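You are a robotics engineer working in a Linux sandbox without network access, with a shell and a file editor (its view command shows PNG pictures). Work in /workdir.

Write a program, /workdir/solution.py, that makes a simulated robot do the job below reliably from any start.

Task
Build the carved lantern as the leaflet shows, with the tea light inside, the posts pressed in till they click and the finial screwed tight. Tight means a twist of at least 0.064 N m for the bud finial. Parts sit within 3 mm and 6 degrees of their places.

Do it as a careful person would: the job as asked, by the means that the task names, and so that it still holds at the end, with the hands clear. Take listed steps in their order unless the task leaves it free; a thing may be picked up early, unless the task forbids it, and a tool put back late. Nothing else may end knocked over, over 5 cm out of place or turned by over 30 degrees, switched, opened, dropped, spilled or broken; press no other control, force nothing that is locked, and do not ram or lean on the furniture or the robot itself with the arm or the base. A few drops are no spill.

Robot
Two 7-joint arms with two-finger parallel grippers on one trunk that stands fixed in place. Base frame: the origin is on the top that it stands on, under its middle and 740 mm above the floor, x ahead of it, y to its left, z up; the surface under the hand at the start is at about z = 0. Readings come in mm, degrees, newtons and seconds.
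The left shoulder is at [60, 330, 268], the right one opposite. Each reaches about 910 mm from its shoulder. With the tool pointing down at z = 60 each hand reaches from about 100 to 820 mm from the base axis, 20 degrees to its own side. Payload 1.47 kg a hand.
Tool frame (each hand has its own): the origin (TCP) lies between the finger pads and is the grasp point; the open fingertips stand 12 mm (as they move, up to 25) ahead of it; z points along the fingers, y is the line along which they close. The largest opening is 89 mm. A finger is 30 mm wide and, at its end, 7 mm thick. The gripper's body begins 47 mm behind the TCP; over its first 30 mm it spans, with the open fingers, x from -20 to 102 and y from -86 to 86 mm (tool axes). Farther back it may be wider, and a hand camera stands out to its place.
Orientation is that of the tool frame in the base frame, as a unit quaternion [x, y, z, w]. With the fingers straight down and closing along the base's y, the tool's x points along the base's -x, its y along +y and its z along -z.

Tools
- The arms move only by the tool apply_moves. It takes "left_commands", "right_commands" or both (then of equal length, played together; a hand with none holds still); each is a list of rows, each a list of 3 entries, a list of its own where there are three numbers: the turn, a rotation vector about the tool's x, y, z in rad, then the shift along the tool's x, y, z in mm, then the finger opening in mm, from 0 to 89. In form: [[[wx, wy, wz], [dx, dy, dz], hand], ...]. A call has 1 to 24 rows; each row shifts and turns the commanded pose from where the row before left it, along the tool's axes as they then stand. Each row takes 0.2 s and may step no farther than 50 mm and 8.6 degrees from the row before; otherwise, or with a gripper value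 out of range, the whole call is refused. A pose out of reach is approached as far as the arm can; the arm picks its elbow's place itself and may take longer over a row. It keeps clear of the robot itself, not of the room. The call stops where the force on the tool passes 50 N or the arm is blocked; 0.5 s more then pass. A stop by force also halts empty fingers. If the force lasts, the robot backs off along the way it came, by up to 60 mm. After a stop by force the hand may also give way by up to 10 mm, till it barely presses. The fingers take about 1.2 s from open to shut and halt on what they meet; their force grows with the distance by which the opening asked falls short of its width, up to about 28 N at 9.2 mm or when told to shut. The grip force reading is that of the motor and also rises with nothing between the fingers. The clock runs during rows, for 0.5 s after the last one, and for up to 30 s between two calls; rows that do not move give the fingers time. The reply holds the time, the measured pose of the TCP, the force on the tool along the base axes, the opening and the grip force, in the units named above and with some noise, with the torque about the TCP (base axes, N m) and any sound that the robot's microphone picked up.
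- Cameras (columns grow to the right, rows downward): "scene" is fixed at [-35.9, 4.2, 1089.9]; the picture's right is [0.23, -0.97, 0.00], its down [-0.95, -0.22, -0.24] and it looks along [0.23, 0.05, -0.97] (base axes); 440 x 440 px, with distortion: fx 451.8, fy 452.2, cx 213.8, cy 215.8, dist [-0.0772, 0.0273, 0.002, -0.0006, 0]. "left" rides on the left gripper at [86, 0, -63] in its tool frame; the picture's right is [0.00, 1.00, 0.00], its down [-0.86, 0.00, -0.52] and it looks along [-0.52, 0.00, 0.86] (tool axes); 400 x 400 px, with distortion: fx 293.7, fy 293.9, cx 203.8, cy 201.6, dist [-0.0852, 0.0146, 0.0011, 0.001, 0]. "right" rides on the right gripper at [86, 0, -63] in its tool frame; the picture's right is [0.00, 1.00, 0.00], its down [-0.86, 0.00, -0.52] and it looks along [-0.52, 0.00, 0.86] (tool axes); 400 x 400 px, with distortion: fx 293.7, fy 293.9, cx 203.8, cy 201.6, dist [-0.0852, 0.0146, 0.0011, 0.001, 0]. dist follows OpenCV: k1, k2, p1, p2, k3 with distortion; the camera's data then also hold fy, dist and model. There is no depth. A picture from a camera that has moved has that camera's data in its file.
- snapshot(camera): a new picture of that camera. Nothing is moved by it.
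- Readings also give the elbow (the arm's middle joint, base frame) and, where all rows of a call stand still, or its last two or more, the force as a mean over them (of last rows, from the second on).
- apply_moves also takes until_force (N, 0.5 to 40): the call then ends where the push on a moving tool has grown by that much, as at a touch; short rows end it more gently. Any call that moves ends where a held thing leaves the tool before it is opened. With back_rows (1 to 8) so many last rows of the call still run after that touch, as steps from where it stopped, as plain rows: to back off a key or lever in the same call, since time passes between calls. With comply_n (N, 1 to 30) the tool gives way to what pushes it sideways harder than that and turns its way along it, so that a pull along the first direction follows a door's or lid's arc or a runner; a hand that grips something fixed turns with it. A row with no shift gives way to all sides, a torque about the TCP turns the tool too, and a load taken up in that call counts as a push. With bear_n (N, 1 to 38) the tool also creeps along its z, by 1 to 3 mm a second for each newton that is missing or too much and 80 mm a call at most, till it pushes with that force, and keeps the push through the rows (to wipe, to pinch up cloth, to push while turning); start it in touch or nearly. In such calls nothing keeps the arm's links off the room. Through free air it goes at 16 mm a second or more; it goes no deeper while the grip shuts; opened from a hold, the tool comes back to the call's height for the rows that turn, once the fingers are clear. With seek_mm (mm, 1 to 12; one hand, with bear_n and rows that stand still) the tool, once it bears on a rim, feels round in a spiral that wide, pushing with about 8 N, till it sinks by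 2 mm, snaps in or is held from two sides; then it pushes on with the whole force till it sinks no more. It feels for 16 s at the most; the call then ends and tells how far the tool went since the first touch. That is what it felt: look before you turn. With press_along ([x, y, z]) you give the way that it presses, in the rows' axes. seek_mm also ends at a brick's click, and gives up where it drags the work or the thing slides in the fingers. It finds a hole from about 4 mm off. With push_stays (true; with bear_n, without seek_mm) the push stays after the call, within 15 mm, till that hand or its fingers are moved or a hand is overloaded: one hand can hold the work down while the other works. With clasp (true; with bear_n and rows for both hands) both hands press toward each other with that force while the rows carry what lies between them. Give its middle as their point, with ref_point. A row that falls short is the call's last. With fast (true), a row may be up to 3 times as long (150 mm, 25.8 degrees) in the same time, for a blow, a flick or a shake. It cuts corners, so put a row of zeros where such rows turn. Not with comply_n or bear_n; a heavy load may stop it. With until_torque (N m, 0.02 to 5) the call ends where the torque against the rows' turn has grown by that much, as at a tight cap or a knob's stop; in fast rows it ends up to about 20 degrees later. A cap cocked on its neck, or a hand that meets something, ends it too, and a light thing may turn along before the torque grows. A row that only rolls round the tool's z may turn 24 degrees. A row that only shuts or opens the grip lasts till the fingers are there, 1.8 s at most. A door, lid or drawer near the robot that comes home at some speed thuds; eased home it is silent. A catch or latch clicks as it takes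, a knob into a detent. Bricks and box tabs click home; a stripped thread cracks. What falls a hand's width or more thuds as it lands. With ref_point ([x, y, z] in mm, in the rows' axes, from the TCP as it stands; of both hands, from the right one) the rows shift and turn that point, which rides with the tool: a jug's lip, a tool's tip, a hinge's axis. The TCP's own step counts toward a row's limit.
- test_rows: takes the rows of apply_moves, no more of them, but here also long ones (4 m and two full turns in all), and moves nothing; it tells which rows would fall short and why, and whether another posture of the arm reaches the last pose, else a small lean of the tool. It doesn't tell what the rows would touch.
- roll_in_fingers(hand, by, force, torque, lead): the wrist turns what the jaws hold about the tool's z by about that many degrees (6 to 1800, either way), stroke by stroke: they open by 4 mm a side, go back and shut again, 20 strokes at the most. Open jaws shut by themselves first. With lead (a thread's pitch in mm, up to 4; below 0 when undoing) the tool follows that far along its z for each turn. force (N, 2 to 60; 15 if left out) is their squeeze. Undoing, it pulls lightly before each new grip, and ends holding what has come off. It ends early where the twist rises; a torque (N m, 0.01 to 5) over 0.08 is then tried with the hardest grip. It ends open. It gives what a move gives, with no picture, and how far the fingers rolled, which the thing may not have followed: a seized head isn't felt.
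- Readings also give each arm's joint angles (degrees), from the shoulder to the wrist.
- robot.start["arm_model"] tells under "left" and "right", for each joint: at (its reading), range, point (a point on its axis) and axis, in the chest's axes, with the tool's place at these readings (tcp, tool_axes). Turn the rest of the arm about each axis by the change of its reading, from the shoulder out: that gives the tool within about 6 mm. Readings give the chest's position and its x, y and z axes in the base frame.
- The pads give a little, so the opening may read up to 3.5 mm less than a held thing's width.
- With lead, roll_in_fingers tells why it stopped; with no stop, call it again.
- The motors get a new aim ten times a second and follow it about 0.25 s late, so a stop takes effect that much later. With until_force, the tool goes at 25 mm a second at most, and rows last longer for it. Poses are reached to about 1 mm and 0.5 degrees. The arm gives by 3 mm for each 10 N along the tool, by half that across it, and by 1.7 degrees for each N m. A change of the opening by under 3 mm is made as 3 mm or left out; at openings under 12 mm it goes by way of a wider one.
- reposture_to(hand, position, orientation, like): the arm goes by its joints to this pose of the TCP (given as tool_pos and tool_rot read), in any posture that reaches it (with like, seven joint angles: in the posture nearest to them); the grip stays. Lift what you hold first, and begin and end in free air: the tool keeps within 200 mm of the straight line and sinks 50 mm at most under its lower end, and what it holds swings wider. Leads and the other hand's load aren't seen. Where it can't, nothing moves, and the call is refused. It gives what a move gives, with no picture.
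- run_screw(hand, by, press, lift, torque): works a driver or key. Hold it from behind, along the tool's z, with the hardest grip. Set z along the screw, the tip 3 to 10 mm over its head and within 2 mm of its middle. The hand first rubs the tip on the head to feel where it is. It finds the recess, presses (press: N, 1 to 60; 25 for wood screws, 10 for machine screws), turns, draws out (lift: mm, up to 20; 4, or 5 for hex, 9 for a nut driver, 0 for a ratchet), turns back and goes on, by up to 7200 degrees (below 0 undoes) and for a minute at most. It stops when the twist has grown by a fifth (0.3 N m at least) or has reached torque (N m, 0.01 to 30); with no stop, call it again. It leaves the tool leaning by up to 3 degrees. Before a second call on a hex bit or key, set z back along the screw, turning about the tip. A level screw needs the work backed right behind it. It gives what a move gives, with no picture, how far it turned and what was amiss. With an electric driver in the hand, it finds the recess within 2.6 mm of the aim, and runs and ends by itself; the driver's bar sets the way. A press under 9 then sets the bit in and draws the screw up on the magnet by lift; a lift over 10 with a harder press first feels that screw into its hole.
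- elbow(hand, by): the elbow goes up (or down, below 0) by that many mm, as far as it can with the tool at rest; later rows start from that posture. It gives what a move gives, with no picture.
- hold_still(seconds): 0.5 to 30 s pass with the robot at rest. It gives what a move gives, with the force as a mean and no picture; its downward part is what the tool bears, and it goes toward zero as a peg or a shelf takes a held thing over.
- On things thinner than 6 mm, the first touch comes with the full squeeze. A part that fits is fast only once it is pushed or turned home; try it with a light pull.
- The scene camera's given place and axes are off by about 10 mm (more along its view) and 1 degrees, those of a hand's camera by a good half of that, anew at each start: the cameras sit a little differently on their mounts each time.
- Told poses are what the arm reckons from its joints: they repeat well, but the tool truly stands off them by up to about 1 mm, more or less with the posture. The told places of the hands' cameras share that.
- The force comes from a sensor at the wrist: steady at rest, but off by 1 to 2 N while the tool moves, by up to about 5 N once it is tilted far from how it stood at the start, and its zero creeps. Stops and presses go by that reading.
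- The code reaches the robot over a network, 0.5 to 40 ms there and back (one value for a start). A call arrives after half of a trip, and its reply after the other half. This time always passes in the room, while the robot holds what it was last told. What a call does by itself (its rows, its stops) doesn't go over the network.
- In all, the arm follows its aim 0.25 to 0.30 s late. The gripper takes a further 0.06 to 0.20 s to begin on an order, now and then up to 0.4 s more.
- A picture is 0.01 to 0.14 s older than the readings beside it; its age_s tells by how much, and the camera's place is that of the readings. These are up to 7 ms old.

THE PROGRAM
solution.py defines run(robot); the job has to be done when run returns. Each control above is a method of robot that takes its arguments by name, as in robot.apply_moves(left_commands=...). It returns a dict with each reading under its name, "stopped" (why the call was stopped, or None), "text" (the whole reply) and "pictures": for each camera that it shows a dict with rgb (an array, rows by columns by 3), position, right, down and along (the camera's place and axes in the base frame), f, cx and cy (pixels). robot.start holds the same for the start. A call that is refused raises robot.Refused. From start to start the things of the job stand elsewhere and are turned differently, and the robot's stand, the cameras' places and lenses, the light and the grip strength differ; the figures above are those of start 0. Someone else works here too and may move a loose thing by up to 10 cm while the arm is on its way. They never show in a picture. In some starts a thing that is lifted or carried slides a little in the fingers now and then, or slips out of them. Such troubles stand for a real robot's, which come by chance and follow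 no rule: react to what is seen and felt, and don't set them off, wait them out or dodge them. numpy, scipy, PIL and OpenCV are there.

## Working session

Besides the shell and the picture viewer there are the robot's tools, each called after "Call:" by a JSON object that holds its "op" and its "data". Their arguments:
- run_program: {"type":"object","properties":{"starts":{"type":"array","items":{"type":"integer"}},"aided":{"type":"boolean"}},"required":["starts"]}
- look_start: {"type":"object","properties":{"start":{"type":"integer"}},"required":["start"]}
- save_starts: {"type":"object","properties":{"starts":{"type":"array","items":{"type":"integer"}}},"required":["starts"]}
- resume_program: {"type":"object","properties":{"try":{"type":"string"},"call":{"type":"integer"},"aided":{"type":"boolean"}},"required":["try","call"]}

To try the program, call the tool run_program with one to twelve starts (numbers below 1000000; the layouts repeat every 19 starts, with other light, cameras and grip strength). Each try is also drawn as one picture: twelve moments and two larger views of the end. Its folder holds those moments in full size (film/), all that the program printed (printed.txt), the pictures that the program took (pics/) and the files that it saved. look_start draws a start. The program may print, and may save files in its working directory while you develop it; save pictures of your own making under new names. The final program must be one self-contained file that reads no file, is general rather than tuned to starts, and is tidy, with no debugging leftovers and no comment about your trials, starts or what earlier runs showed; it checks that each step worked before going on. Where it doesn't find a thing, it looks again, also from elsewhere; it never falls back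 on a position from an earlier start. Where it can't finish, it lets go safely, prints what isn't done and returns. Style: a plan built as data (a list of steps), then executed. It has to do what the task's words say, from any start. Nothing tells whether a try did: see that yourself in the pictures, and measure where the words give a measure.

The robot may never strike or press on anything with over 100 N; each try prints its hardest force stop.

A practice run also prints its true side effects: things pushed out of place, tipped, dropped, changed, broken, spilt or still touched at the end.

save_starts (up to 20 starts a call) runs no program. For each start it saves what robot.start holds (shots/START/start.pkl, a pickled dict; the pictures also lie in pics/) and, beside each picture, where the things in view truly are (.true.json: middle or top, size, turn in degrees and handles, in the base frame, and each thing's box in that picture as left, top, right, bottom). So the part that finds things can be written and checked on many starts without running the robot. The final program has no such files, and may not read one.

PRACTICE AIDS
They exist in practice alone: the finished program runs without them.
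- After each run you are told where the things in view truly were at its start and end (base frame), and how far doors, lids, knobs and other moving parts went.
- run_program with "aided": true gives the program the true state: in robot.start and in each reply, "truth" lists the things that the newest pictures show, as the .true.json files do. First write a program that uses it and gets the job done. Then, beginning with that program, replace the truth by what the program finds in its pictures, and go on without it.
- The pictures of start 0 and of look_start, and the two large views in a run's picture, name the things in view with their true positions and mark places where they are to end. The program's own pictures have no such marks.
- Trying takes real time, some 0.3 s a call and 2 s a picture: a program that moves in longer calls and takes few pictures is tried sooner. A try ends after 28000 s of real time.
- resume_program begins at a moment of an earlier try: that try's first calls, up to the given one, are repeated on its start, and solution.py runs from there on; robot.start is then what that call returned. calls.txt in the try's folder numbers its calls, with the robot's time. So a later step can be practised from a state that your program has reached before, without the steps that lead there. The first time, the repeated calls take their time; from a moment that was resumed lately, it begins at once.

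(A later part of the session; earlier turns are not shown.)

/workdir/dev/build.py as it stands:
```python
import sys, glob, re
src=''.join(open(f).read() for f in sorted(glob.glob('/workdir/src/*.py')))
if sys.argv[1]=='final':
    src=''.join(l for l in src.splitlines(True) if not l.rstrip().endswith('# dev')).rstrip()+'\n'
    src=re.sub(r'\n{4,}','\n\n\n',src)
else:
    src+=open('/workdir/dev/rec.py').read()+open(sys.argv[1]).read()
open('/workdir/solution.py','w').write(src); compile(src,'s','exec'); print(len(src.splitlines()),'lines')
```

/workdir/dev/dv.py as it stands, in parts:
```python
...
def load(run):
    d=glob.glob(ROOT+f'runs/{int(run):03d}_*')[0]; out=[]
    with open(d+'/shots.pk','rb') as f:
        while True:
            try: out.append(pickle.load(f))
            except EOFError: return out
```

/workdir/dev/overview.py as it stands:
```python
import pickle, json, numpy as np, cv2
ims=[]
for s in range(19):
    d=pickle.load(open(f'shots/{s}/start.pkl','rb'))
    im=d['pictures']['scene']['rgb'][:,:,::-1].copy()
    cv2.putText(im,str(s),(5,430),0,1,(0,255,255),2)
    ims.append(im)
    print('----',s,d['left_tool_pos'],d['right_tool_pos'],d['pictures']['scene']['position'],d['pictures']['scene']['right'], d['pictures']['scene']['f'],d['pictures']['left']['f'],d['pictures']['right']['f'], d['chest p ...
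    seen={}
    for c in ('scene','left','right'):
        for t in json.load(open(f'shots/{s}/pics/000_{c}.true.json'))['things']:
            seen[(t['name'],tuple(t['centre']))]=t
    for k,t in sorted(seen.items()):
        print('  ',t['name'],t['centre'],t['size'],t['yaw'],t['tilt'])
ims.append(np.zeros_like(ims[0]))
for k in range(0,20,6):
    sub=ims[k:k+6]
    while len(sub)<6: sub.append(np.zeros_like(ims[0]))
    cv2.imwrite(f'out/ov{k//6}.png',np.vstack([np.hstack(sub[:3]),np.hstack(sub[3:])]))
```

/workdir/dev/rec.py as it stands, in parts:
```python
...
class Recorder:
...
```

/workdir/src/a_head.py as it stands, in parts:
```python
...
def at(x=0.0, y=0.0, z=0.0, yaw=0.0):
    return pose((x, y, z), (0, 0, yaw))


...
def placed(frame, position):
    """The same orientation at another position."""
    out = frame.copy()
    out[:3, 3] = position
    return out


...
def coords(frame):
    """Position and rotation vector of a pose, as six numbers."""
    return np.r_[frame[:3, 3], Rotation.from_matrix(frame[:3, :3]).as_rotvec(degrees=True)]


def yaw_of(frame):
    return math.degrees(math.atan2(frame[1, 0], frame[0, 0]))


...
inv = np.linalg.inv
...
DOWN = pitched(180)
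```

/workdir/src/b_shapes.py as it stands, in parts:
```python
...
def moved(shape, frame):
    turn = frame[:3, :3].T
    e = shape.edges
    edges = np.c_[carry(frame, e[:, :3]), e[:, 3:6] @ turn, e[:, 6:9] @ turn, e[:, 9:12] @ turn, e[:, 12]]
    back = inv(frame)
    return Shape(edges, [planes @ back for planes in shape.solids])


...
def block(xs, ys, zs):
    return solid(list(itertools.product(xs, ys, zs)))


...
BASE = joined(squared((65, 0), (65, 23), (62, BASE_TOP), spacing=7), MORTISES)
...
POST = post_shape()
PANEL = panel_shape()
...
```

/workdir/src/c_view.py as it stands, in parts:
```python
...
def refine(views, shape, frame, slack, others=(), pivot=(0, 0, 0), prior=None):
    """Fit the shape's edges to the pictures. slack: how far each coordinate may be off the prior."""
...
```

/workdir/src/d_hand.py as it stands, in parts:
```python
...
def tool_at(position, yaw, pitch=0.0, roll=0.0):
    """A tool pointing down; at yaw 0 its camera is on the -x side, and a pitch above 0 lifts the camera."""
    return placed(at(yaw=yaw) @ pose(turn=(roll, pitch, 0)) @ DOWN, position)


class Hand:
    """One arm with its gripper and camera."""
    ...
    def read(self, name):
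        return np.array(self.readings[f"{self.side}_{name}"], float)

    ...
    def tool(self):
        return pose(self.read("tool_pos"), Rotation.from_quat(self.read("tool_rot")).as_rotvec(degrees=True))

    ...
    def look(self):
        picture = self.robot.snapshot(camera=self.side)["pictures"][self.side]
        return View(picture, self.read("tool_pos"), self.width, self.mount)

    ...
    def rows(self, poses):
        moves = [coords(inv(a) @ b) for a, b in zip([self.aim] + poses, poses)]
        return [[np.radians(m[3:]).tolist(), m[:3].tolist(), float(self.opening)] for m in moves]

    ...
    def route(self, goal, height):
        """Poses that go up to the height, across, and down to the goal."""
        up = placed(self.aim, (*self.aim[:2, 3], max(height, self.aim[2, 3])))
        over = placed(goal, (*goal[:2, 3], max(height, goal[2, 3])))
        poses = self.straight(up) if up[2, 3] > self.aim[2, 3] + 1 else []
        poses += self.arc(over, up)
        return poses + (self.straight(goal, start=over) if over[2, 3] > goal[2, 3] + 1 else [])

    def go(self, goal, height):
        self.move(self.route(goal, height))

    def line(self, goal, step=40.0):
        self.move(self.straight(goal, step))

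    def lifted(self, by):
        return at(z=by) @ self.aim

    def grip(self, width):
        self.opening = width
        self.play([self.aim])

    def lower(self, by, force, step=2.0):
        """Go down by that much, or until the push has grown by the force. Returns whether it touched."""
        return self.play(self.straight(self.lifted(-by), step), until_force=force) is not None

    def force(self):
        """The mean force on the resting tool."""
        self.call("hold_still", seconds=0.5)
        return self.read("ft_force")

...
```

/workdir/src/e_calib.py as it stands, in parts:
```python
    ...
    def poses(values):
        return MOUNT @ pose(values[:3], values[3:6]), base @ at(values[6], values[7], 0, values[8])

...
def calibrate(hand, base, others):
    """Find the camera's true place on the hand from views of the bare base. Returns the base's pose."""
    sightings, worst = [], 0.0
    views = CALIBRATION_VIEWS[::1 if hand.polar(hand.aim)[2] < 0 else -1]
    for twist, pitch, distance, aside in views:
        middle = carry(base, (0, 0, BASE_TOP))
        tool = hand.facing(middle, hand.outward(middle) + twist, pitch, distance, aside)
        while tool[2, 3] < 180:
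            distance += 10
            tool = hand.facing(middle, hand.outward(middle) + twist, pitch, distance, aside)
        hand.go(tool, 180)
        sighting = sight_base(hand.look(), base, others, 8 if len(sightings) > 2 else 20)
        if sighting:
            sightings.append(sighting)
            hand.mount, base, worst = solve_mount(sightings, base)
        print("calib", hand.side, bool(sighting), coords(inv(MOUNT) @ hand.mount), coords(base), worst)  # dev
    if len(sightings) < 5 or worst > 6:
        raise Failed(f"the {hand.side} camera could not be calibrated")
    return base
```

View /workdir/start0/pics/000_scene.png

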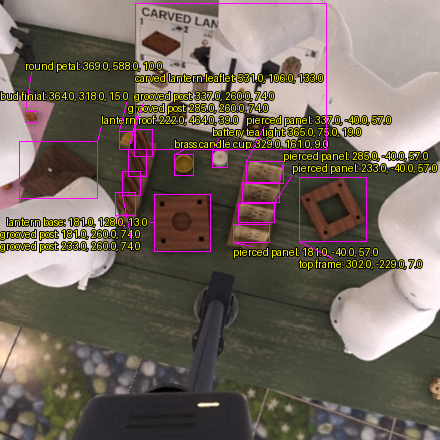

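```bash
cd /workdir; python3 dev/overview.py | cut -c1-260; python3 - <<'E'
import pickle
d=pickle.load(open('/workdir/shots/0/start.pkl','rb'))
print(d.keys()); print(d['text'][:1500])
import json
for t in json.load(open('/workdir/shots/0/pics/000_scene.true.json'))[:40] if False else []: print(t)
print(d['arm_model']['left'])
E
ls shots/0 shots/0/pics
```

```text
---- 0 [350.8, 495.0, 353.3] [458.0, 68.6, 248.6] [ -35.9    4.2 1089.9] [ 0.2267 -0.974   0.    ] 451.8 293.7 293.7 [0.0, 0.2, 268.2]
   battery tea light [365.0, 75.0, 19.0] [38.0, 38.0, 37.0] 83.0 0
   brass candle cup [329.0, 161.0, 9.0] [48.0, 48.0, 18.0] 103.0 0
   bud finial [364.0, 318.0, 15.0] [29.0, 29.0, 45.0] 167.0 90
   carved lantern leaflet [531.0, 106.0, 133.0] [420.0, 193.0, 265.0] -89.0 0
   grooved post [181.0, 260.0, 74.0] [22.0, 22.0, 135.0] -90.0 0
   grooved post [233.0, 260.0, 74.0] [22.0, 22.0, 135.0] -90.0 0
   grooved post [285.0, 260.0, 74.0] [22.0, 22.0, 135.0] -90.0 0
   grooved post [337.0, 260.0, 74.0] [22.0, 22.0, 135.0] -90.0 0
   lantern base [181.0, 128.0, 13.0] [130.0, 130.0, 26.0] -74.0 0
   lantern roof [222.0, 464.0, 39.0] [142.0, 142.0, 77.0] -112.0 0
   pierced panel [181.0, -40.0, 57.0] [78.0, 6.0, 106.0] -90.0 0
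   pierced panel [233.0, -40.0, 57.0] [78.0, 6.0, 106.0] -90.0 0
   pierced panel [285.0, -40.0, 57.0] [78.0, 6.0, 106.0] -90.0 0
   pierced panel [337.0, -40.0, 57.0] [78.0, 6.0, 106.0] -90.0 0
   round petal [369.0, 588.0, 10.0] [26.0, 23.0, 21.0] 89.0 0
   top frame [302.0, -229.0, 7.0] [122.0, 122.0, 14.0] 38.0 0
---- 1 [426.9, 180.2, 293.4] [371.3, -124.7, 326.2] [-58.3 -75.2 987.9] [ 0.2253 -0.9743  0.    ] 429.0 293.7 293.7 [0.1, 0.1, 268.1]
   battery tea light [119.0, -81.0, 19.0] [38.0, 38.0, 37.0] 2.0 0
   brass candle cup [388.0, 67.0, 9.0] [48.0, 48.0, 18.0] 71.0 0
   bud finial [528.0, 303.0, 15.0] [29.0, 29.0, 45.0] 155.0 90
   carved lantern leaflet [551.0, 33.0, 133.0] [420.0, 193.0, 265.0] -93.0 0
   grooved post [231.0, 160.0, 74.0] [22.0, 22.0, 135.0] -90.0 0
   grooved post [283.0, 160.0, 74.0] [22.0, 22.0, 135.0] -90.0 0
   grooved post [335.0, 160.0, 74.0] [22.0, 22.0, 135.0] -90.0 0
   grooved post [387.0, 160.0, 74.0] [22.0, 22.0, 135.0] -90.0 0
   lantern base [247.0, 23.0, 13.0] [130.0, 130.0, 26.0] 31.0 0
   lantern roof [302.0, 308.0, 39.0] [142.0, 142.0, 77.0] -92.0 0
   pierced panel [231.0, -140.0, 57.0] [78.0, 6.0, 106.0] -90.0 0
   pierced panel [283.0, -140.0, 57.0] [78.0, 6.0, 106.0] -90.0 0
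   pierced panel [335.0, -140.0, 57.0] [78.0, 6.0, 106.0] -90.0 0
   pierced panel [387.0, -140.0, 57.0] [78.0, 6.0, 106.0] -90.0 0
   round petal [419.0, 488.0, 10.0] [26.0, 23.0, 21.0] 89.0 0
   top frame [217.0, -318.0, 7.0] [122.0, 122.0, 14.0] -165.0 0
---- 2 [361.8, 150.4, 329.2] [365.4, -141.4, 318.2] [  31.5 -751.4  607.8] [ 0.9197 -0.3926  0.    ] 554.0 293.7 293.7 [0.1, 0.0, 268.1]
   brass candle cup [423.0, 84.0, 9.0] [48.0, 48.0, 18.0] -39.0 0
   bud finial [409.0, 375.0, 15.0] [29.0, 29.0, 45.0] -63.0 90
   carved lantern leaflet [583.0, 20.0, 133.0] [420.0, 193.0, 265.0] -90.0 0
   grooved post [231.0, 160.0, 74.0] [22.0, 22.0, 135.0] -90.0 0
   grooved post [283.0, 160.0, 74.0] [22.0, 22.0, 135.0] -90.0 0
   grooved post [335.0, 160.0, 74.0] [22.0, 22.0, 135.0] -90.0 0
   grooved post [387.0, 160.0, 74.0] [22.0, 22.0, 135.0] -90.0 0
   lantern base [272.0, 55.0, 13.0] [130.0, 130.0, 26.0] -81.0 0
   lantern roof [225.0, 281.0, 39.0] [142.0, 142.0, 77.0] 164.0 0
   pierced panel [231.0, -140.0, 57.0] [78.0, 6.0, 106.0] -90.0 0
   pierced panel [283.0, -140.0, 57.0] [78.0, 6.0, 106.0] -90.0 0
   pierced panel [335.0, -140.0, 57.0] [78.0, 6.0, 106.0] -90.0 0
   pierced panel [387.0, -140.0, 57.0] [78.0, 6.0, 106.0] -90.0 0
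   top frame [269.0, -311.0, 7.0] [122.0, 122.0, 14.0] 63.0 0
---- 3 [355.3, 296.8, 353.8] [462.1, -18.5, 284.7] [ -23.6 -935.1  797. ] [ 0.9496 -0.3135  0.    ] 554.0 293.7 293.7 [0.1, -0.0, 268.1]
   battery tea light [494.0, 148.0, 19.0] [38.0, 38.0, 37.0] 104.0 0
   brass candle cup [422.0, 120.0, 9.0] [48.0, 48.0, 18.0] -28.0 0
   bud finial [442.0, 479.0, 15.0] [29.0, 29.0, 45.0] -77.0 90
   carved lantern leaflet [633.0, 120.0, 133.0] [420.0, 193.0, 265.0] -90.0 0
   grooved post [281.0, 260.0, 74.0] [22.0, 22.0, 135.0] -90.0 0
   grooved post [333.0, 260.0, 74.0] [22.0, 22.0, 135.0] -90.0 0
   grooved post [385.0, 260.0, 74.0] [22.0, 22.0, 135.0] -90.0 0
   grooved post [437.0, 260.0, 74.0] [22.0, 22.0, 135.0] -90.0 0
   lantern base [277.0, 125.0, 13.0] [130.0, 130.0, 26.0] -109.0 0
   lantern roof [296.0, 413.0, 39.0] [142.0, 142.0, 77.0] -118.0 0
   pierced panel [281.0, -40.0, 57.0] [78.0, 6.0, 106.0] -90.0 0
   pierced panel [333.0, -40.0, 57.0] [78.0, 6.0, 106.0] -90.0 0
   pierced panel [385.0, -40.0, 57.0] [78.0, 6.0, 106.0] -90.0 0
   pierced panel [437.0, -40.0, 57.0] [78.0, 6.0, 106.0] -90.0 0
   top frame [429.0, -179.0, 7.0] [122.0, 122.0, 14.0] 19.0 0
---- 4 [426.9, 178.5, 266.3] [373.4, -117.2, 327.2] [ -119.2 -1051.9   801. ] [ 0.9353 -0.3538  0.    ] 554.0 293.7 293.7 [-0.2, -0.0, 267.8]
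   battery tea light [438.0, -24.0, 19.0] [38.0, 38.0, 37.0] -123.0 0
   brass candle cup [357.0, 315.0, 9.0] [48.0, 48.0, 18.0] -135.0 0
   bud finial [437.0, 109.0, 15.0] [29.0, 29.0, 45.0] 61.0 90
   carved lantern leaflet [585.0, -62.0, 133.0] [420.0, 193.0, 265.0] -90.0 0
   grooved post [231.0, 160.0, 74.0] [22.0, 22.0, 135.0] -90.0 0
   grooved post [283.0, 160.0, 74.0] [22.0, 22.0, 135.0] -90.0 0
   grooved post [335.0, 160.0, 74.0] [22.0, 22.0, 135.0] -90.0 0
   grooved post [387.0, 160.0, 74.0] [22.0, 22.0, 135.0] -90.0 0
   lantern base [309.0, -1.0, 13.0] [130.0, 130.0, 26.0] -74.0 0
   lantern roof [217.0, 291.0, 39.0] [142.0, 142.0, 77.0] -100.0 0
   pierced panel [231.0, -140.0, 57.0] [78.0, 6.0, 106.0] -90.0 0
   pierced panel [283.0, -140.0, 57.0] [78.0, 6.0, 106.0] -90.0 0
   pierced panel [335.0, -140.0, 57.0] [78.0, 6.0, 106.0] -90.0 0
   pierced panel [387.0, -140.0, 57.0] [78.0, 6.0, 106.0] -90.0 0
   round petal [419.0, 488.0, 10.0] [26.0, 23.0, 21.0] 89.0 0
   top frame [362.0, -316.0, 7.0] [122.0, 122.0, 14.0] -122.0 0
---- 5 [371.7, 122.9, 315.0] [386.4, -254.0, 314.2] [-120.4 -258.2 1327.7] [ 0.4455 -0.8953  0.    ] 554.0 293.7 293.7 [0.2, 0.2, 268.0]
   battery tea light [180.0, -179.0, 19.0] [38.0, 38.0, 37.0] -76.0 0
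   brass candle cup [453.0, -9.0, 9.0] [48.0, 48.0, 18.0] 43.0 0
   bud finial [361.0, -66.0, 15.0] [29.0, 29.0, 45.0] -17.0 90
   carved lantern leaflet [614.0, -19.0, 133.0] [420.0, 193.0, 265.0] -89.0 0
   grooved post [281.0, 110.0, 74.0] [22.0, 22.0, 135.0] -90.0 0
   grooved post [333.0, 110.0, 74.0] [22.0, 22.0, 135.0] -90.0 0
   grooved post [385.0, 110.0, 74.0] [22.0, 22.0, 135.0] -90.0 0
   grooved post [437.0, 110.0, 74.0] [22.0, 22.0, 135.0] -90.0 0
   lantern base [228.0, -28.0, 13.0] [130.0, 130.0, 26.0] 10.0 0
   lantern roof [362.0, 250.0, 39.0] [142.0, 142.0, 77.0] 63.0 0
   pierced panel [281.0, -190.0, 57.0] [78.0, 6.0, 106.0] -90.0 0
   pierced panel [333.0, -190.0, 57.0] [78.0, 6.0, 106.0] -90.0 0
   pierced panel [385.0, -190.0, 57.0] [78.0, 6.0, 106.0] -90.0 0
   pierced panel [437.0, -190.0, 57.0] [78.0, 6.0, 106.0] -90.0 0
   round petal [404.0, 438.0, 10.0] [26.0, 23.0, 21.0] -89.0 0
   top frame [221.0, -362.0, 7.0] [122.0, 122.0, 14.0] -114.0 0
---- 6 [397.8, 236.7, 352.1] [368.1, -134.1, 338.7] [ -18.9   -7.  1091.5] [ 0.0454 -0.999   0.    ] 504.1 293.7 293.7 [-0.0, -0.2, 268.0]
   battery tea light [451.0, -68.0, 19.0] [38.0, 38.0, 37.0] -179.0 0
   brass candle cup [416.0, 43.0, 9.0] [48.0, 48.0, 18.0] 78.0 0
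   bud finial [119.0, 94.0, 15.0] [29.0, 29.0, 45.0] 137.0 90
   carved lantern leaflet [583.0, 20.0, 133.0] [420.0, 193.0, 265.0] -90.0 0
   grooved post [231.0, 160.0, 74.0] [22.0, 22.0, 135.0] -90.0 0
   grooved post [283.0, 160.0, 74.0] [22.0, 22.0, 135.0] -90.0 0
   grooved post [335.0, 160.0, 74.0] [22.0, 22.0, 135.0] -90.0 0
   grooved post [387.0, 160.0, 74.0] [22.0, 22.0, 135.0] -90.0 0
   lantern base [272.0, 19.0, 13.0] [130.0, 130.0, 26.0] -125.0 0
   lantern roof [254.0, 347.0, 39.0] [142.0, 142.0, 77.0] 53.0 0
   pierced panel [231.0, -140.0, 57.0] [78.0, 6.0, 106.0] -90.0 0
   pierced panel [283.0, -140.0, 57.0] [78.0, 6.0, 106.0] -90.0 0
   pierced panel [335.0, -140.0, 57.0] [78.0, 6.0, 106.0] -90.0 0
   pierced panel [387.0, -140.0, 57.0] [78.0, 6.0, 106.0] -90.0 0
   round petal [419.0, 488.0, 10.0] [26.0, 23.0, 21.0] 89.0 0
   top frame [432.0, -294.0, 7.0] [122.0, 122.0, 14.0] -85.0 0
---- 7 [405.6, 222.5, 292.5] [370.4, -128.3, 314.6] [  20.6  -45.4 1047.3] [ 0.2673 -0.9636  0.    ] 417.6 293.7 293.7 [-0.0, -0.0, 267.9]
   battery tea light [433.0, -9.0, 19.0] [38.0, 38.0, 37.0] 100.0 0
   brass candle cup [411.0, 61.0, 9.0] [48.0, 48.0, 18.0] 94.0 0
   bud finial [434.0, 254.0, 15.0] [29.0, 29.0, 45.0] -38.0 90
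   carved lantern leaflet [583.0, 20.0, 133.0] [420.0, 193.0, 265.0] -90.0 0
   grooved post [231.0, 160.0, 74.0] [22.0, 22.0, 135.0] -90.0 0
   grooved post [283.0, 160.0, 74.0] [22.0, 22.0, 135.0] -90.0 0
   grooved post [335.0, 160.0, 74.0] [22.0, 22.0, 135.0] -90.0 0
   grooved post [387.0, 160.0, 74.0] [22.0, 22.0, 135.0] -90.0 0
   lantern base [244.0, 18.0, 13.0] [130.0, 130.0, 26.0] -91.0 0
   lantern roof [278.0, 316.0, 39.0] [142.0, 142.0, 77.0] 139.0 0
   pierced panel [231.0, -140.0, 57.0] [78.0, 6.0, 106.0] -90.0 0
   pierced panel [283.0, -140.0, 57.0] [78.0, 6.0, 106.0] -90.0 0
   pierced panel [335.0, -140.0, 57.0] [78.0, 6.0, 106.0] -90.0 0
   pierced panel [387.0, -140.0, 57.0] [78.0, 6.0, 106.0] -90.0 0
   round petal [419.0, 488.0, 10.0] [26.0, 23.0, 21.0] 89.0 0
   top frame [272.0, -317.0, 7.0] [122.0, 122.0, 14.0] 17.0 0
---- 8 [462.7, 5.5, 305.9] [366.5, -335.0, 353.4] [  33.5   14.7 1005. ] [-0.4679 -0.8838  0.    ] 446.0 293.7 293.7 [0.0, -0.1, 267.9]
   battery tea light [340.0, -456.0, 19.0] [38.0, 38.0, 37.0] -144.0 0
   brass candle cup [426.0, 95.0, 9.0] [48.0, 48.0, 18.0] 119.0 0
   bud finial [431.0, 217.0, 15.0] [29.0, 29.0, 45.0] 12.0 90
   carved lantern leaflet [633.0, -130.0, 133.0] [420.0, 193.0, 265.0] -90.0 0
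   grooved post [281.0, 10.0, 74.0] [22.0, 22.0, 135.0] -90.0 0
   grooved post [333.0, 10.0, 74.0] [22.0, 22.0, 135.0] -90.0 0
   grooved post [385.0, 10.0, 74.0] [22.0, 22.0, 135.0] -90.0 0
   grooved post [437.0, 10.0, 74.0] [22.0, 22.0, 135.0] -90.0 0
   lantern base [239.0, -116.0, 13.0] [130.0, 130.0, 26.0] 148.0 0
   lantern roof [249.0, 174.0, 39.0] [142.0, 142.0, 77.0] -74.0 0
   pierced panel [281.0, -290.0, 57.0] [78.0, 6.0, 106.0] -90.0 0
   pierced panel [333.0, -290.0, 57.0] [78.0, 6.0, 106.0] -90.0 0
   pierced panel [385.0, -290.0, 57.0] [78.0, 6.0, 106.0] -90.0 0
   pierced panel [437.0, -290.0, 57.0] [78.0, 6.0, 106.0] -90.0 0
   round petal [469.0, 338.0, 10.0] [26.0, 23.0, 21.0] 89.0 0
   top frame [198.0, -440.0, 7.0] [122.0, 122.0, 14.0] -26.0 0
---- 9 [356.9, 161.3, 335.3] [377.5, -102.8, 308.1] [  -7.    34.7 1103.2] [-0.0056 -1.      0.    ] 427.1 293.7 293.7 [0.1, 0.1, 268.1]
   battery tea light [406.0, 49.0, 19.0] [38.0, 38.0, 37.0] 75.0 0
   brass candle cup [130.0, -80.0, 9.0] [48.0, 48.0, 18.0] 52.0 0
   bud finial [166.0, 2.0, 15.0] [29.0, 29.0, 45.0] 95.0 90
   carved lantern leaflet [573.0, -37.0, 133.0] [420.0, 193.0, 265.0] -90.0 0
   grooved post [231.0, 160.0, 74.0] [22.0, 22.0, 135.0] -90.0 0
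   grooved post [283.0, 160.0, 74.0] [22.0, 22.0, 135.0] -90.0 0
   grooved post [335.0, 160.0, 74.0] [22.0, 22.0, 135.0] -90.0 0
   grooved post [387.0, 160.0, 74.0] [22.0, 22.0, 135.0] -90.0 0
   lantern base [294.0, 63.0, 13.0] [130.0, 130.0, 26.0] -89.0 0
   lantern roof [345.0, 331.0, 39.0] [142.0, 142.0, 77.0] -47.0 0
   pierced panel [231.0, -140.0, 57.0] [78.0, 6.0, 106.0] -90.0 0
   pierced panel [283.0, -140.0, 57.0] [78.0, 6.0, 106.0] -90.0 0
   pierced panel [335.0, -140.0, 57.0] [78.0, 6.0, 106.0] -90.0 0
   pierced panel [387.0, -140.0, 57.0] [78.0, 6.0, 106.0] -90.0 0
   top frame [372.0, -333.0, 7.0] [122.0, 122.0, 14.0] -131.0 0
---- 10 [436.2, 155.4, 256.3] [404.2, -225.3, 329.1] [  63.1 -246.5 1016.3] [ 0.7191 -0.6949  0.    ] 464.1 293.7 293.7 [0.2, 0.1, 268.0]
   battery tea light [386.0, -358.0, 19.0] [38.0, 38.0, 37.0] 150.0 0
   brass candle cup [548.0, 266.0, 9.0] [48.0, 48.0, 18.0] -142.0 0
   bud finial [448.0, -83.0, 15.0] [29.0, 29.0, 45.0] -20.0 90
   carved lantern leaflet [630.0, 5.0, 133.0] [420.0, 193.0, 265.0] -89.0 0
   grooved post [281.0, 110.0, 74.0] [22.0, 22.0, 135.0] -90.0 0
   grooved post [333.0, 110.0, 74.0] [22.0, 22.0, 135.0] -90.0 0
   grooved post [385.0, 110.0, 74.0] [22.0, 22.0, 135.0] -90.0 0
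   grooved post [437.0, 110.0, 74.0] [22.0, 22.0, 135.0] -90.0 0
   lantern base [228.0, -11.0, 13.0] [130.0, 130.0, 26.0] 65.0 0
   lantern roof [229.0, 303.0, 39.0] [142.0, 142.0, 77.0] -122.0 0
   pierced panel [281.0, -190.0, 57.0] [78.0, 6.0, 106.0] -90.0 0
   pierced panel [333.0, -190.0, 57.0] [78.0, 6.0, 106.0] -90.0 0
   pierced panel [385.0, -190.0, 57.0] [78.0, 6.0, 106.0] -90.0 0
   pierced panel [437.0, -190.0, 57.0] [78.0, 6.0, 106.0] -90.0 0
   round petal [404.0, 438.0, 10.0] [26.0, 23.0, 21.0] -89.0 0
   top frame [196.0, -359.0, 7.0] [122.0, 122.0, 14.0] -11.0 0
---- 11 [445.2, 127.0, 290.7] [339.1, -196.4, 345.7] [104.  709.7 747.5] [-0.9309 -0.3652  0.    ] 498.5 293.7 293.7 [-0.0, -0.1, 268.1]
   battery tea light [493.0, 92.0, 19.0] [38.0, 38.0, 37.0] 125.0 0
   brass candle cup [420.0, -11.0, 9.0] [48.0, 48.0, 18.0] 97.0 0
   bud finial [470.0, 189.0, 15.0] [29.0, 29.0, 45.0] 28.0 90
   carved lantern leaflet [633.0, -30.0, 133.0] [420.0, 193.0, 265.0] -90.0 0
   grooved post [281.0, 110.0, 74.0] [22.0, 22.0, 135.0] -90.0 0
   grooved post [333.0, 110.0, 74.0] [22.0, 22.0, 135.0] -90.0 0
   grooved post [385.0, 110.0, 74.0] [22.0, 22.0, 135.0] -90.0 0
   grooved post [437.0, 110.0, 74.0] [22.0, 22.0, 135.0] -90.0 0
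   lantern base [232.0, -10.0, 13.0] [130.0, 130.0, 26.0] -178.0 0
   lantern roof [274.0, 297.0, 39.0] [142.0, 142.0, 77.0] -61.0 0
   pierced panel [281.0, -190.0, 57.0] [78.0, 6.0, 106.0] -90.0 0
   pierced panel [333.0, -190.0, 57.0] [78.0, 6.0, 106.0] -90.0 0
   pierced panel [385.0, -190.0, 57.0] [78.0, 6.0, 106.0] -90.0 0
   pierced panel [437.0, -190.0, 57.0] [78.0, 6.0, 106.0] -90.0 0
   round petal [404.0, 438.0, 10.0] [26.0, 23.0, 21.0] -89.0 0
   top frame [383.0, -449.0, 7.0] [122.0, 122.0, 14.0] 129.0 0
---- 12 [398.4, 235.5, 340.0] [377.9, -102.4, 333.0] [ -96.5 -146.7 1056.4] [ 0.4215 -0.9068  0.    ] 502.4 293.7 293.7 [0.1, -0.1, 268.1]
   battery tea light [165.0, -151.0, 19.0] [38.0, 38.0, 37.0] 159.0 0
   brass candle cup [374.0, 225.0, 9.0] [48.0, 48.0, 18.0] 157.0 0
   bud finial [447.0, 333.0, 15.0] [29.0, 29.0, 45.0] 59.0 90
   carved lantern leaflet [575.0, 47.0, 133.0] [420.0, 193.0, 265.0] -92.0 0
   grooved post [231.0, 160.0, 74.0] [22.0, 22.0, 135.0] -90.0 0
   grooved post [283.0, 160.0, 74.0] [22.0, 22.0, 135.0] -90.0 0
   grooved post [335.0, 160.0, 74.0] [22.0, 22.0, 135.0] -90.0 0
   grooved post [387.0, 160.0, 74.0] [22.0, 22.0, 135.0] -90.0 0
   lantern base [248.0, 25.0, 13.0] [130.0, 130.0, 26.0] -157.0 0
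   lantern roof [228.0, 353.0, 39.0] [142.0, 142.0, 77.0] 179.0 0
   pierced panel [231.0, -140.0, 57.0] [78.0, 6.0, 106.0] -90.0 0
   pierced panel [283.0, -140.0, 57.0] [78.0, 6.0, 106.0] -90.0 0
   pierced panel [335.0, -140.0, 57.0] [78.0, 6.0, 106.0] -90.0 0
   pierced panel [387.0, -140.0, 57.0] [78.0, 6.0, 106.0] -90.0 0
   round petal [419.0, 488.0, 10.0] [26.0, 23.0, 21.0] 89.0 0
   top frame [429.0, -302.0, 7.0] [122.0, 122.0, 14.0] 44.0 0
---- 13 [430.3, 328.8, 286.1] [387.2, -57.0, 300.1] [  96.9  249.4 1061.7] [-0.76 -0.65  0.  ] 450.5 293.7 293.7 [-0.0, -0.0, 268.0]
   battery tea light [137.0, 84.0, 19.0] [38.0, 38.0, 37.0] 125.0 0
   brass candle cup [477.0, 37.0, 9.0] [48.0, 48.0, 18.0] 86.0 0
   bud finial [406.0, 71.0, 15.0] [29.0, 29.0, 45.0] -73.0 90
   carved lantern leaflet [632.0, 58.0, 133.0] [420.0, 193.0, 265.0] -90.0 0
   grooved post [281.0, 210.0, 74.0] [22.0, 22.0, 135.0] -90.0 0
   grooved post [333.0, 210.0, 74.0] [22.0, 22.0, 135.0] -90.0 0
   grooved post [385.0, 210.0, 74.0] [22.0, 22.0, 135.0] -90.0 0
   grooved post [437.0, 210.0, 74.0] [22.0, 22.0, 135.0] -90.0 0
   lantern base [293.0, 79.0, 13.0] [130.0, 130.0, 26.0] 92.0 0
   lantern roof [254.0, 380.0, 39.0] [142.0, 142.0, 77.0] -84.0 0
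   pierced panel [281.0, -90.0, 57.0] [78.0, 6.0, 106.0] -90.0 0
   pierced panel [333.0, -90.0, 57.0] [78.0, 6.0, 106.0] -90.0 0
   pierced panel [385.0, -90.0, 57.0] [78.0, 6.0, 106.0] -90.0 0
   pierced panel [437.0, -90.0, 57.0] [78.0, 6.0, 106.0] -90.0 0
   round petal [404.0, 538.0, 10.0] [26.0, 23.0, 21.0] -89.0 0
   top frame [392.0, -266.0, 7.0] [122.0, 122.0, 14.0] -45.0 0
---- 14 [376.9, 106.3, 317.1] [411.9, -273.3, 325.3] [-616.4 -984.1 1355.6] [ 0.6626 -0.7489  0.    ] 554.0 293.7 293.7 [0.1, -0.1, 268.1]
   battery tea light [456.0, -40.0, 19.0] [38.0, 38.0, 37.0] -98.0 0
   brass candle cup [432.0, 55.0, 9.0] [48.0, 48.0, 18.0] 161.0 0
   bud finial [444.0, 200.0, 15.0] [29.0, 29.0, 45.0] 133.0 90
   carved lantern leaflet [633.0, -30.0, 133.0] [420.0, 193.0, 265.0] -90.0 0
   grooved post [281.0, 110.0, 74.0] [22.0, 22.0, 135.0] -90.0 0
   grooved post [333.0, 110.0, 74.0] [22.0, 22.0, 135.0] -90.0 0
   grooved post [385.0, 110.0, 74.0] [22.0, 22.0, 135.0] -90.0 0
   grooved post [437.0, 110.0, 74.0] [22.0, 22.0, 135.0] -90.0 0
   lantern base [290.0, -15.0, 13.0] [130.0, 130.0, 26.0] -118.0 0
   lantern roof [248.0, 263.0, 39.0] [142.0, 142.0, 77.0] -141.0 0
   pierced panel [281.0, -190.0, 57.0] [78.0, 6.0, 106.0] -90.0 0
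   pierced panel [333.0, -190.0, 57.0] [78.0, 6.0, 106.0] -90.0 0
   pierced panel [385.0, -190.0, 57.0] [78.0, 6.0, 106.0] -90.0 0
   pierced panel [437.0, -190.0, 57.0] [78.0, 6.0, 106.0] -90.0 0
   top frame [455.0, -450.0, 7.0] [122.0, 122.0, 14.0] -55.0 0
---- 15 [329.1, 212.2, 352.4] [386.2, -65.3, 322.3] [  38.4 -695.5  643.1] [ 0.9004 -0.4351  0.    ] 554.0 293.7 293.7 [-0.1, 0.0, 268.1]
   battery tea light [453.0, -217.0, 19.0] [38.0, 38.0, 37.0] 81.0 0
   brass candle cup [134.0, 67.0, 9.0] [48.0, 48.0, 18.0] 164.0 0
   bud finial [201.0, 158.0, 15.0] [29.0, 29.0, 45.0] 58.0 90
   carved lantern leaflet [626.0, 73.0, 133.0] [420.0, 193.0, 265.0] -91.0 0
   grooved post [281.0, 210.0, 74.0] [22.0, 22.0, 135.0] -90.0 0
   grooved post [333.0, 210.0, 74.0] [22.0, 22.0, 135.0] -90.0 0
   grooved post [385.0, 210.0, 74.0] [22.0, 22.0, 135.0] -90.0 0
   grooved post [437.0, 210.0, 74.0] [22.0, 22.0, 135.0] -90.0 0
   lantern base [358.0, 86.0, 13.0] [130.0, 130.0, 26.0] -97.0 0
   lantern roof [245.0, 408.0, 39.0] [142.0, 142.0, 77.0] 67.0 0
   pierced panel [281.0, -90.0, 57.0] [78.0, 6.0, 106.0] -90.0 0
   pierced panel [333.0, -90.0, 57.0] [78.0, 6.0, 106.0] -90.0 0
   pierced panel [385.0, -90.0, 57.0] [78.0, 6.0, 106.0] -90.0 0
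   pierced panel [437.0, -90.0, 57.0] [78.0, 6.0, 106.0] -90.0 0
   top frame [322.0, -298.0, 7.0] [122.0, 122.0, 14.0] 164.0 0
---- 16 [461.9, -30.0, 297.5] [351.7, -498.8, 354.2] [-66.3 152.9 869.7] [-0.6659 -0.746   0.    ] 469.6 293.7 293.7 [0.1, -0.1, 268.0]
   battery tea light [170.0, -60.0, 19.0] [38.0, 38.0, 37.0] 132.0 0
   brass candle cup [435.0, -220.0, 9.0] [48.0, 48.0, 18.0] 153.0 0
   bud finial [487.0, 99.0, 15.0] [29.0, 29.0, 45.0] -167.0 90
   grooved post [281.0, -90.0, 74.0] [22.0, 22.0, 135.0] -90.0 0
   grooved post [333.0, -90.0, 74.0] [22.0, 22.0, 135.0] -90.0 0
   grooved post [385.0, -90.0, 74.0] [22.0, 22.0, 135.0] -90.0 0
   grooved post [437.0, -90.0, 74.0] [22.0, 22.0, 135.0] -90.0 0
   lantern base [265.0, -226.0, 13.0] [130.0, 130.0, 26.0] -107.0 0
   lantern roof [346.0, 72.0, 39.0] [142.0, 142.0, 77.0] -99.0 0
   pierced panel [281.0, -390.0, 57.0] [78.0, 6.0, 106.0] -90.0 0
   pierced panel [333.0, -390.0, 57.0] [78.0, 6.0, 106.0] -90.0 0
   pierced panel [385.0, -390.0, 57.0] [78.0, 6.0, 106.0] -90.0 0
   pierced panel [437.0, -390.0, 57.0] [78.0, 6.0, 106.0] -90.0 0
   round petal [404.0, 238.0, 10.0] [26.0, 23.0, 21.0] -89.0 0
   round petal [469.0, 238.0, 10.0] [26.0, 23.0, 21.0] 89.0 0
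   top frame [138.0, -488.0, 7.0] [122.0, 122.0, 14.0] -137.0 0
---- 17 [418.7, 197.5, 302.7] [353.0, -169.7, 323.5] [-144.3  440.2  882.6] [-0.7331 -0.6801  0.    ] 428.6 293.7 293.7 [0.2, 0.1, 267.9]
   battery tea light [299.0, 218.0, 19.0] [38.0, 38.0, 37.0] 6.0 0
   brass candle cup [410.0, -234.0, 9.0] [48.0, 48.0, 18.0] 53.0 0
   bud finial [534.0, 276.0, 15.0] [29.0, 29.0, 45.0] -104.0 90
   carved lantern leaflet [580.0, -40.0, 133.0] [420.0, 193.0, 265.0] -89.0 0
   grooved post [231.0, 160.0, 74.0] [22.0, 22.0, 135.0] -90.0 0
   grooved post [283.0, 160.0, 74.0] [22.0, 22.0, 135.0] -90.0 0
   grooved post [335.0, 160.0, 74.0] [22.0, 22.0, 135.0] -90.0 0
   grooved post [387.0, 160.0, 74.0] [22.0, 22.0, 135.0] -90.0 0
   lantern base [206.0, 16.0, 13.0] [130.0, 130.0, 26.0] 46.0 0
   lantern roof [234.0, 344.0, 39.0] [142.0, 142.0, 77.0] -75.0 0
   pierced panel [231.0, -140.0, 57.0] [78.0, 6.0, 106.0] -90.0 0
   pierced panel [283.0, -140.0, 57.0] [78.0, 6.0, 106.0] -90.0 0
   pierced panel [335.0, -140.0, 57.0] [78.0, 6.0, 106.0] -90.0 0
   pierced panel [387.0, -140.0, 57.0] [78.0, 6.0, 106.0] -90.0 0
   round petal [289.0, 488.0, 10.0] [26.0, 23.0, 21.0] -81.0 0
   top frame [315.0, -362.0, 7.0] [122.0, 122.0, 14.0] -83.0 0
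---- 18 [523.5, 63.4, 342.8] [426.2, -301.3, 333.3] [-188.7 -519.   820.4] [ 0.6953 -0.7187  0.    ] 469.4 293.7 293.7 [-0.1, -0.2, 267.9]
   battery tea light [470.0, -341.0, 19.0] [38.0, 38.0, 37.0] -118.0 0
   brass candle cup [345.0, -54.0, 9.0] [48.0, 48.0, 18.0] -94.0 0
   bud finial [140.0, 167.0, 15.0] [29.0, 29.0, 45.0] 162.0 90
   carved lantern leaflet [621.0, -117.0, 133.0] [420.0, 193.0, 265.0] -93.0 0
   grooved post [281.0, 60.0, 74.0] [22.0, 22.0, 135.0] -90.0 0
   grooved post [333.0, 60.0, 74.0] [22.0, 22.0, 135.0] -90.0 0
   grooved post [385.0, 60.0, 74.0] [22.0, 22.0, 135.0] -90.0 0
   grooved post [437.0, 60.0, 74.0] [22.0, 22.0, 135.0] -90.0 0
   lantern base [199.0, -89.0, 13.0] [130.0, 130.0, 26.0] -23.0 0
   lantern roof [357.0, 190.0, 39.0] [142.0, 142.0, 77.0] 10.0 0
   pierced panel [281.0, -240.0, 57.0] [78.0, 6.0, 106.0] -90.0 0
   pierced panel [333.0, -240.0, 57.0] [78.0, 6.0, 106.0] -90.0 0
   pierced panel [385.0, -240.0, 57.0] [78.0, 6.0, 106.0] -90.0 0
   pierced panel [437.0, -240.0, 57.0] [78.0, 6.0, 106.0] -90.0 0
   top frame [265.0, -406.0, 7.0] [122.0, 122.0, 14.0] 40.0 0
dict_keys(['stopped', 'text', 'time', 'left_tool_pos', 'left_tool_rot', 'left_ft_force', 'left_ft_torque', 'left_gripper_width', 'left_grasp_force', 'left_joint angles', 'left_elbow', 'right_tool_pos', 'right_tool_rot', 'right_ft_force', 'right_ft_torque', 'right_gripper_width', 'right_grasp_force', 'right_joint angles', 'right_elbow', 'chest position', 'chest axes', 'pictures', 'arm_model'])
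time: 0.0
left_tool_pos: [350.8, 495.0, 353.3]
left_tool_rot: [0.0, 1.0, 0.0, -0.001]
left_ft_force: [0.0, 0.0, 0.0]
left_ft_torque: [0.0, 0.0, 0.0]
left_gripper_width: 88.7
left_grasp_force: 0.2
left_joint angles: [-53.0, -29.3, 17.3, 122.3, 8.4, 86.0, 141.6]
left_elbow: [12.1, 241.1, 548.0]
right_tool_pos: [458.0, 68.6, 248.6]
right_tool_rot: [0.0, 1.0, 0.0, 0.0]
right_ft_force: [0.0, 0.0, 0.0]
right_ft_torque: [0.0, 0.0, 0.0]
right_gripper_width: 88.7
right_grasp_force: 0.0
right_joint angles: [41.1, 17.4, 4.6, 91.3, -1.5, 71.3, -134.0]
right_elbow: [161.0, -236.2, 532.1]
chest position: [0.0, 0.2, 268.2]
chest axes: [[1.0, 0.0004, 0.0], [-0.0004, 1.0, 0.0], [0.0, 0.0, 1.0]]
{'at': [-53.03, -29.32, 17.3, 122.33, 8.37, 85.97, 141.57], 'range': [[-175.0, 175.0], [-116.0, 118.0], [-175.0, 175.0], [-3.0, 181.0], [-175.0, 175.0], [-95.0, 178.0], [-175.0, 175.0]], 'point': [[60.0, 330.0, 0.0], [60.0, 330.0, 0.0], [-26.3, 215.4, 255.5], [12.5, 240.9, 280.0], [291.4, 447.8, 332.2], [291.4, 447.8, 332.2], [350.8, 495.0, 235.1]], 'axis': [[0.0, 0.0, -1.0], [-0.7989, 0.6015, 0.0], [0.2945, 0.3912, -0.8719], [-0.6069, 0.7814, 0.1456], [-0.7813, -0.6201, 0.0711], [-0.6216, 0.7833, 0.0004], [0.0009, 0.0002, 1.0]], 'slides': [False, False, False, False, False, False, False], 'tcp': [350.7, 495.0, 85.3], 'tool_axes': [[-1.0, 0.0, 0.0009], [0.0, 1.0, -0.0002], [-0.0009, -0.0002, -1.0]]}
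shots/0:
pics
start.pkl

shots/0/pics:
000_left.json
000_left.png
000_left.true.json
000_right.json
000_right.png
000_right.true.json
000_scene.json
000_scene.png
000_scene.true.json
```

```bash
cd /workdir; python3 - <<'E'
import re
s=open('src/d_hand.py').read()
s=s.replace('''    def go(self, goal, height):''','''    def reaches(self, poses):
        """Whether the arm can run through the poses."""
        few = poses[::-math.ceil(len(poses) / 24)][::-1]
        return "fall short" not in self.robot.test_rows(**{self.side + "_commands": self.rows(few)})["text"]

    def go(self, goal, height):''')
open('src/d_hand.py','w').write(s)
s=open('src/e_calib.py').read()
s=s.replace('''        hand.go(tool, 180)
''','''        if not hand.reaches(hand.route(tool, 180)):
            continue
        hand.go(tool, 180)
''')
open('src/e_calib.py','w').write(s)
E
cat > dev/x1.py <<'E'
def run(robot):
    robot=Recorder(robot); rd=dict(robot.start); L=Hand(robot,rd,'left'); R=Hand(robot,rd,'right'); robot.hands={'left':L,'right':R}
    base=at(247,23,0,31)
    posts=[at(231+52*k,160,6) for k in range(4)]; panels=[at(231+52*k,-140,4) for k in range(4)]
    others=[b for p in posts for b in moved(block((-11,11),(-11,11),(0,135)),p).solids]+[b for p in panels for b in moved(PANEL,p).solids]
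    L.go(tool_at((270,560,330),200),330)
    base=calibrate(R,base,others); R.go(tool_at((270,-560,330),160),330)
    base=calibrate(L,base,others)
    L.opening=40; L.go(tool_at((387,160,112),180),190); L.grip(0); L.line(L.lifted(30),10)
    held=inv(L.tool)@placed(at(yaw=180),L.tool[:3,3]-(0,0,106))
    base=base@at(yaw=-90)
    m=base@at(46,46,10); D=tool_at(m[:3,3]+(0,0,106+16+3),yaw_of(base)+180)
    L.go(D,280); ot=others[:3]
    def see():
        nonlocal base, held
        v=L.look(); f=refine([v],POST,v.tool@held,(2,.5,2,.3,2,.5),pivot=(0,0,106)); held=inv(v.tool)@f.pose
        b=refine([v],BASE,base,(2,2,0,0,0,2),moved(block((-12,12),(-12,12),(0,135)),f.pose).solids); base=b.pose
        print('see',coords(inv(base@at(46,46,10,180))@f.pose),round(f.score,2),'held',coords(DOWN@held),'base',coords(base)[[0,1,5]],round(b.score,2))
    see()
    for dx,dy in [(0,0)]+[(d,0) for d in (-2,-1.5,-1,-.5,.5,1,1.5,2)]+[(0,d) for d in (-2,-1.5,-1,-.5,.5,1,1.5,2)]:
        m=base@at(46,46,10,180)
        L.line(m@at(dx,dy,16+2.5)@inv(held)); a=coords(inv(m)@L.tool@held)
        t=L.lower(9,3,1.0); b=coords(inv(m)@L.tool@held); F=L.force()
        print((dx,dy),'before',a[:3],'after',b[:3],'touch',t,'F',F@m[:3,:3],'T',L.read('ft_torque')@m[:3,:3])
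        L.line(L.lifted(16+2.5-b[2]),3)
        if (dx,dy) in ((0,0),(2,0),(0,2),(-.5,0),(0,-.5)): see()
E
python3 dev/build.py dev/x1.py
```

```text
672 lines
```

Call:
{"op": "run_program", "data": {"starts": [1]}}

```text
start 1: the program ran to its end; ended at 145 s after 130 calls; force stops 0; side effects: ln post4 is still touched; picture: runs/009_start1/film.png
truly, at the start (base frame, mm): lantern base middle [247.0, 23.0, 13.0], turned 31.0 degrees; brass candle cup middle [388.0, 67.0, 9.0], turned 71.0 degrees; battery tea light middle [119.0, -81.0, 19.0], turned 2.0 degrees; pierced panel middle [231.0, -140.0, 57.0], turned -90.0 degrees; pierced panel middle [283.0, -140.0, 57.0], turned -90.0 degrees; pierced panel middle [335.0, -140.0, 57.0], turned -90.0 degrees; pierced panel middle [387.0, -140.0, 57.0], turned -90.0 degrees; top frame middle [217.0, -318.0, 7.0], turned -165.0 degrees; lantern roof middle [302.0, 308.0, 39.0], turned -92.0 degrees; grooved post middle [231.0, 160.0, 74.0], turned -90.0 degrees; grooved post middle [283.0, 160.0, 74.0], turned -90.0 degrees; grooved post middle [335.0, 160.0, 74.0], turned -90.0 degrees; grooved post middle [387.0, 160.0, 74.0], turned -90.0 degrees; bud finial middle [528.0, 303.0, 15.0], turned 155.0 degrees; carved lantern leaflet middle [551.0, 33.0, 133.0], turned -93.0 degrees; round petal middle [419.0, 488.0, 10.0], turned 89.0 degrees
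truly, at the end (base frame, mm): lantern base middle [245.0, 25.0, 13.0], turned 31.0 degrees; brass candle cup middle [388.0, 67.0, 9.0], turned 71.0 degrees; battery tea light middle [119.0, -81.0, 19.0], turned 2.0 degrees; pierced panel middle [231.0, -140.0, 57.0], turned -90.0 degrees; pierced panel middle [283.0, -140.0, 57.0], turned -90.0 degrees; pierced panel middle [335.0, -140.0, 57.0], turned -90.0 degrees; pierced panel middle [387.0, -140.0, 57.0], turned -90.0 degrees; top frame middle [217.0, -318.0, 7.0], turned -165.0 degrees; lantern roof middle [302.0, 308.0, 39.0], turned -92.0 degrees; grooved post middle [231.0, 160.0, 74.0], turned -90.0 degrees; grooved post middle [283.0, 160.0, 74.0], turned -90.0 degrees; grooved post middle [335.0, 160.0, 74.0], turned -90.0 degrees; grooved post middle [308.0, 8.0, 97.0], turned -149.0 degrees; carved lantern leaflet middle [551.0, 33.0, 133.0], turned -93.0 degrees; right leg middle [265.0, -688.0, 10.0], turned -90.0 degrees; crocodile head middle [134.0, -717.0, 12.0], turned -90.0 degrees
8 18.28 -0.02  0.01 -0.1 ] 0.75 held [  -1.16    0.41 -106.92    0.18    0.25    0.15] base [247.1   23.42 -58.92] 0.93
(-2, 0) before [-2.19 -0.32 18.78] after [-1.81  0.49 14.78] touch True F [ 0.12 -0.19 -0.1 ] T [ 0.04 -0.09 -0.01]
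(-1.5, 0) before [-1.88  0.18 18.48] after [-1.38  0.23 14.08] touch True F [-0.03  0.14 -0.2 ] T [ 0.   -0.11 -0.01]
(-1, 0) before [-0.78 -0.14 18.58] after [-0.63  0.11 13.48] touch True F [ 0.1   0.17 -0.3 ] T [ 0.09 -0.07  0.  ]
(-0.5, 0) before [-0.87 -0.09 18.68] after [-0.73  0.53  9.78] touch False F [ 0.   0.  -0.6] T [0. 0. 0.]
see [ 0.16 -0.18 18.58 -0.06 -0.23  0.08] 0.76 held [  -1.15    0.34 -106.71    0.14    0.08    0.22] base [247.04  23.03 -59.  ] 0.89
(0.5, 0) before [ 1.24  0.46 18.39] after [ 0.71  0.54 13.69] touch True F [ 0.   0.  -0.4] T [ 0.    0.   -0.01]
(1, 0) before [ 0.65  0.46 18.69] after [ 0.65 -0.12 10.09] touch False F [-0.29 -0.29 -0.7 ] T [ 0.06 -0.02  0.01]
(1.5, 0) before [ 1.31  0.18 17.99] after [ 1.19 -0.21  8.89] touch False F [-0.45  0.03 -0.5 ] T [ 0.01 -0.06  0.01]
(2, 0) before [ 1.82 -0.12 18.89] after [ 2.11 -0.42  9.49] touch False F [-0.26  0.15 -0.6 ] T [-0.01 -0.    0.  ]
see [ 0.35  0.03 18.56 -0.06  0.45 -0.22] 0.7 held [  -2.      0.36 -106.83    0.13    0.77    0.32] base [246.49  24.02 -58.61] 0.93
(0, -2) before [ 0.16 -1.63 18.65] after [ 0.   -1.89 15.15] touch True F [-0.05 -0.09 -0.4 ] T [0.02 0.01 0.  ]
(0, -1.5) before [ 0.58 -1.9  18.35] after [ 0.13 -0.92 14.15] touch True F [-0.27 -0.07 -0.5 ] T [ 0.05 -0.05  0.01]
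(0, -1) before [-0.51 -1.66 18.45] after [-0.64 -1.47 14.75] touch True F [-0.2   0.24 -0.6 ] T [-0.03 -0.03  0.  ]
(0, -0.5) before [ 0.15 -1.04 18.45] after [ 0.12 -0.32  9.05] touch False F [-0.07  0.27 -0.5 ] T [-0.02  0.   -0.01]
see [-0.11  0.05 18.96  0.19 -0.2  -0.42] 0.76 held [  -1.82    0.38 -106.83    0.14    0.68    0.35] base [246.49  24.02 -58.43] 0.91
(0, 0.5) before [ 0.13  0.91 18.96] after [ 0.52  0.79 13.06] touch True F [ 0.03 -0.14 -0.6 ] T [0.03 0.01 0.  ]
(0, 1) before [-0.55  1.92 18.46] after [ 0.34  1.26 13.96] touch True F [-0.19 -0.12 -0.5 ] T [ 0.03 -0.03  0.  ]
(0, 1.5) before [ 0.02  1.03 19.16] after [-0.29  1.11  9.86] touch False F [ 0.   0.  -0.3] T [0.01 0.01 0.  ]
(0, 2) before [ 0.69  1.99 17.86] after [0.61 1.92 9.76] touch False F [ 0.13 -0.55 -0.4 ] T [-0.03  0.03 -0.01]
see [-0.77  0.82 18.67 -0.1   0.03  0.19] 0.79 held [  -2.02   -0.05 -106.82   -0.14    0.81    0.32] base [245.22  24.28 -58.59] 0.94
```

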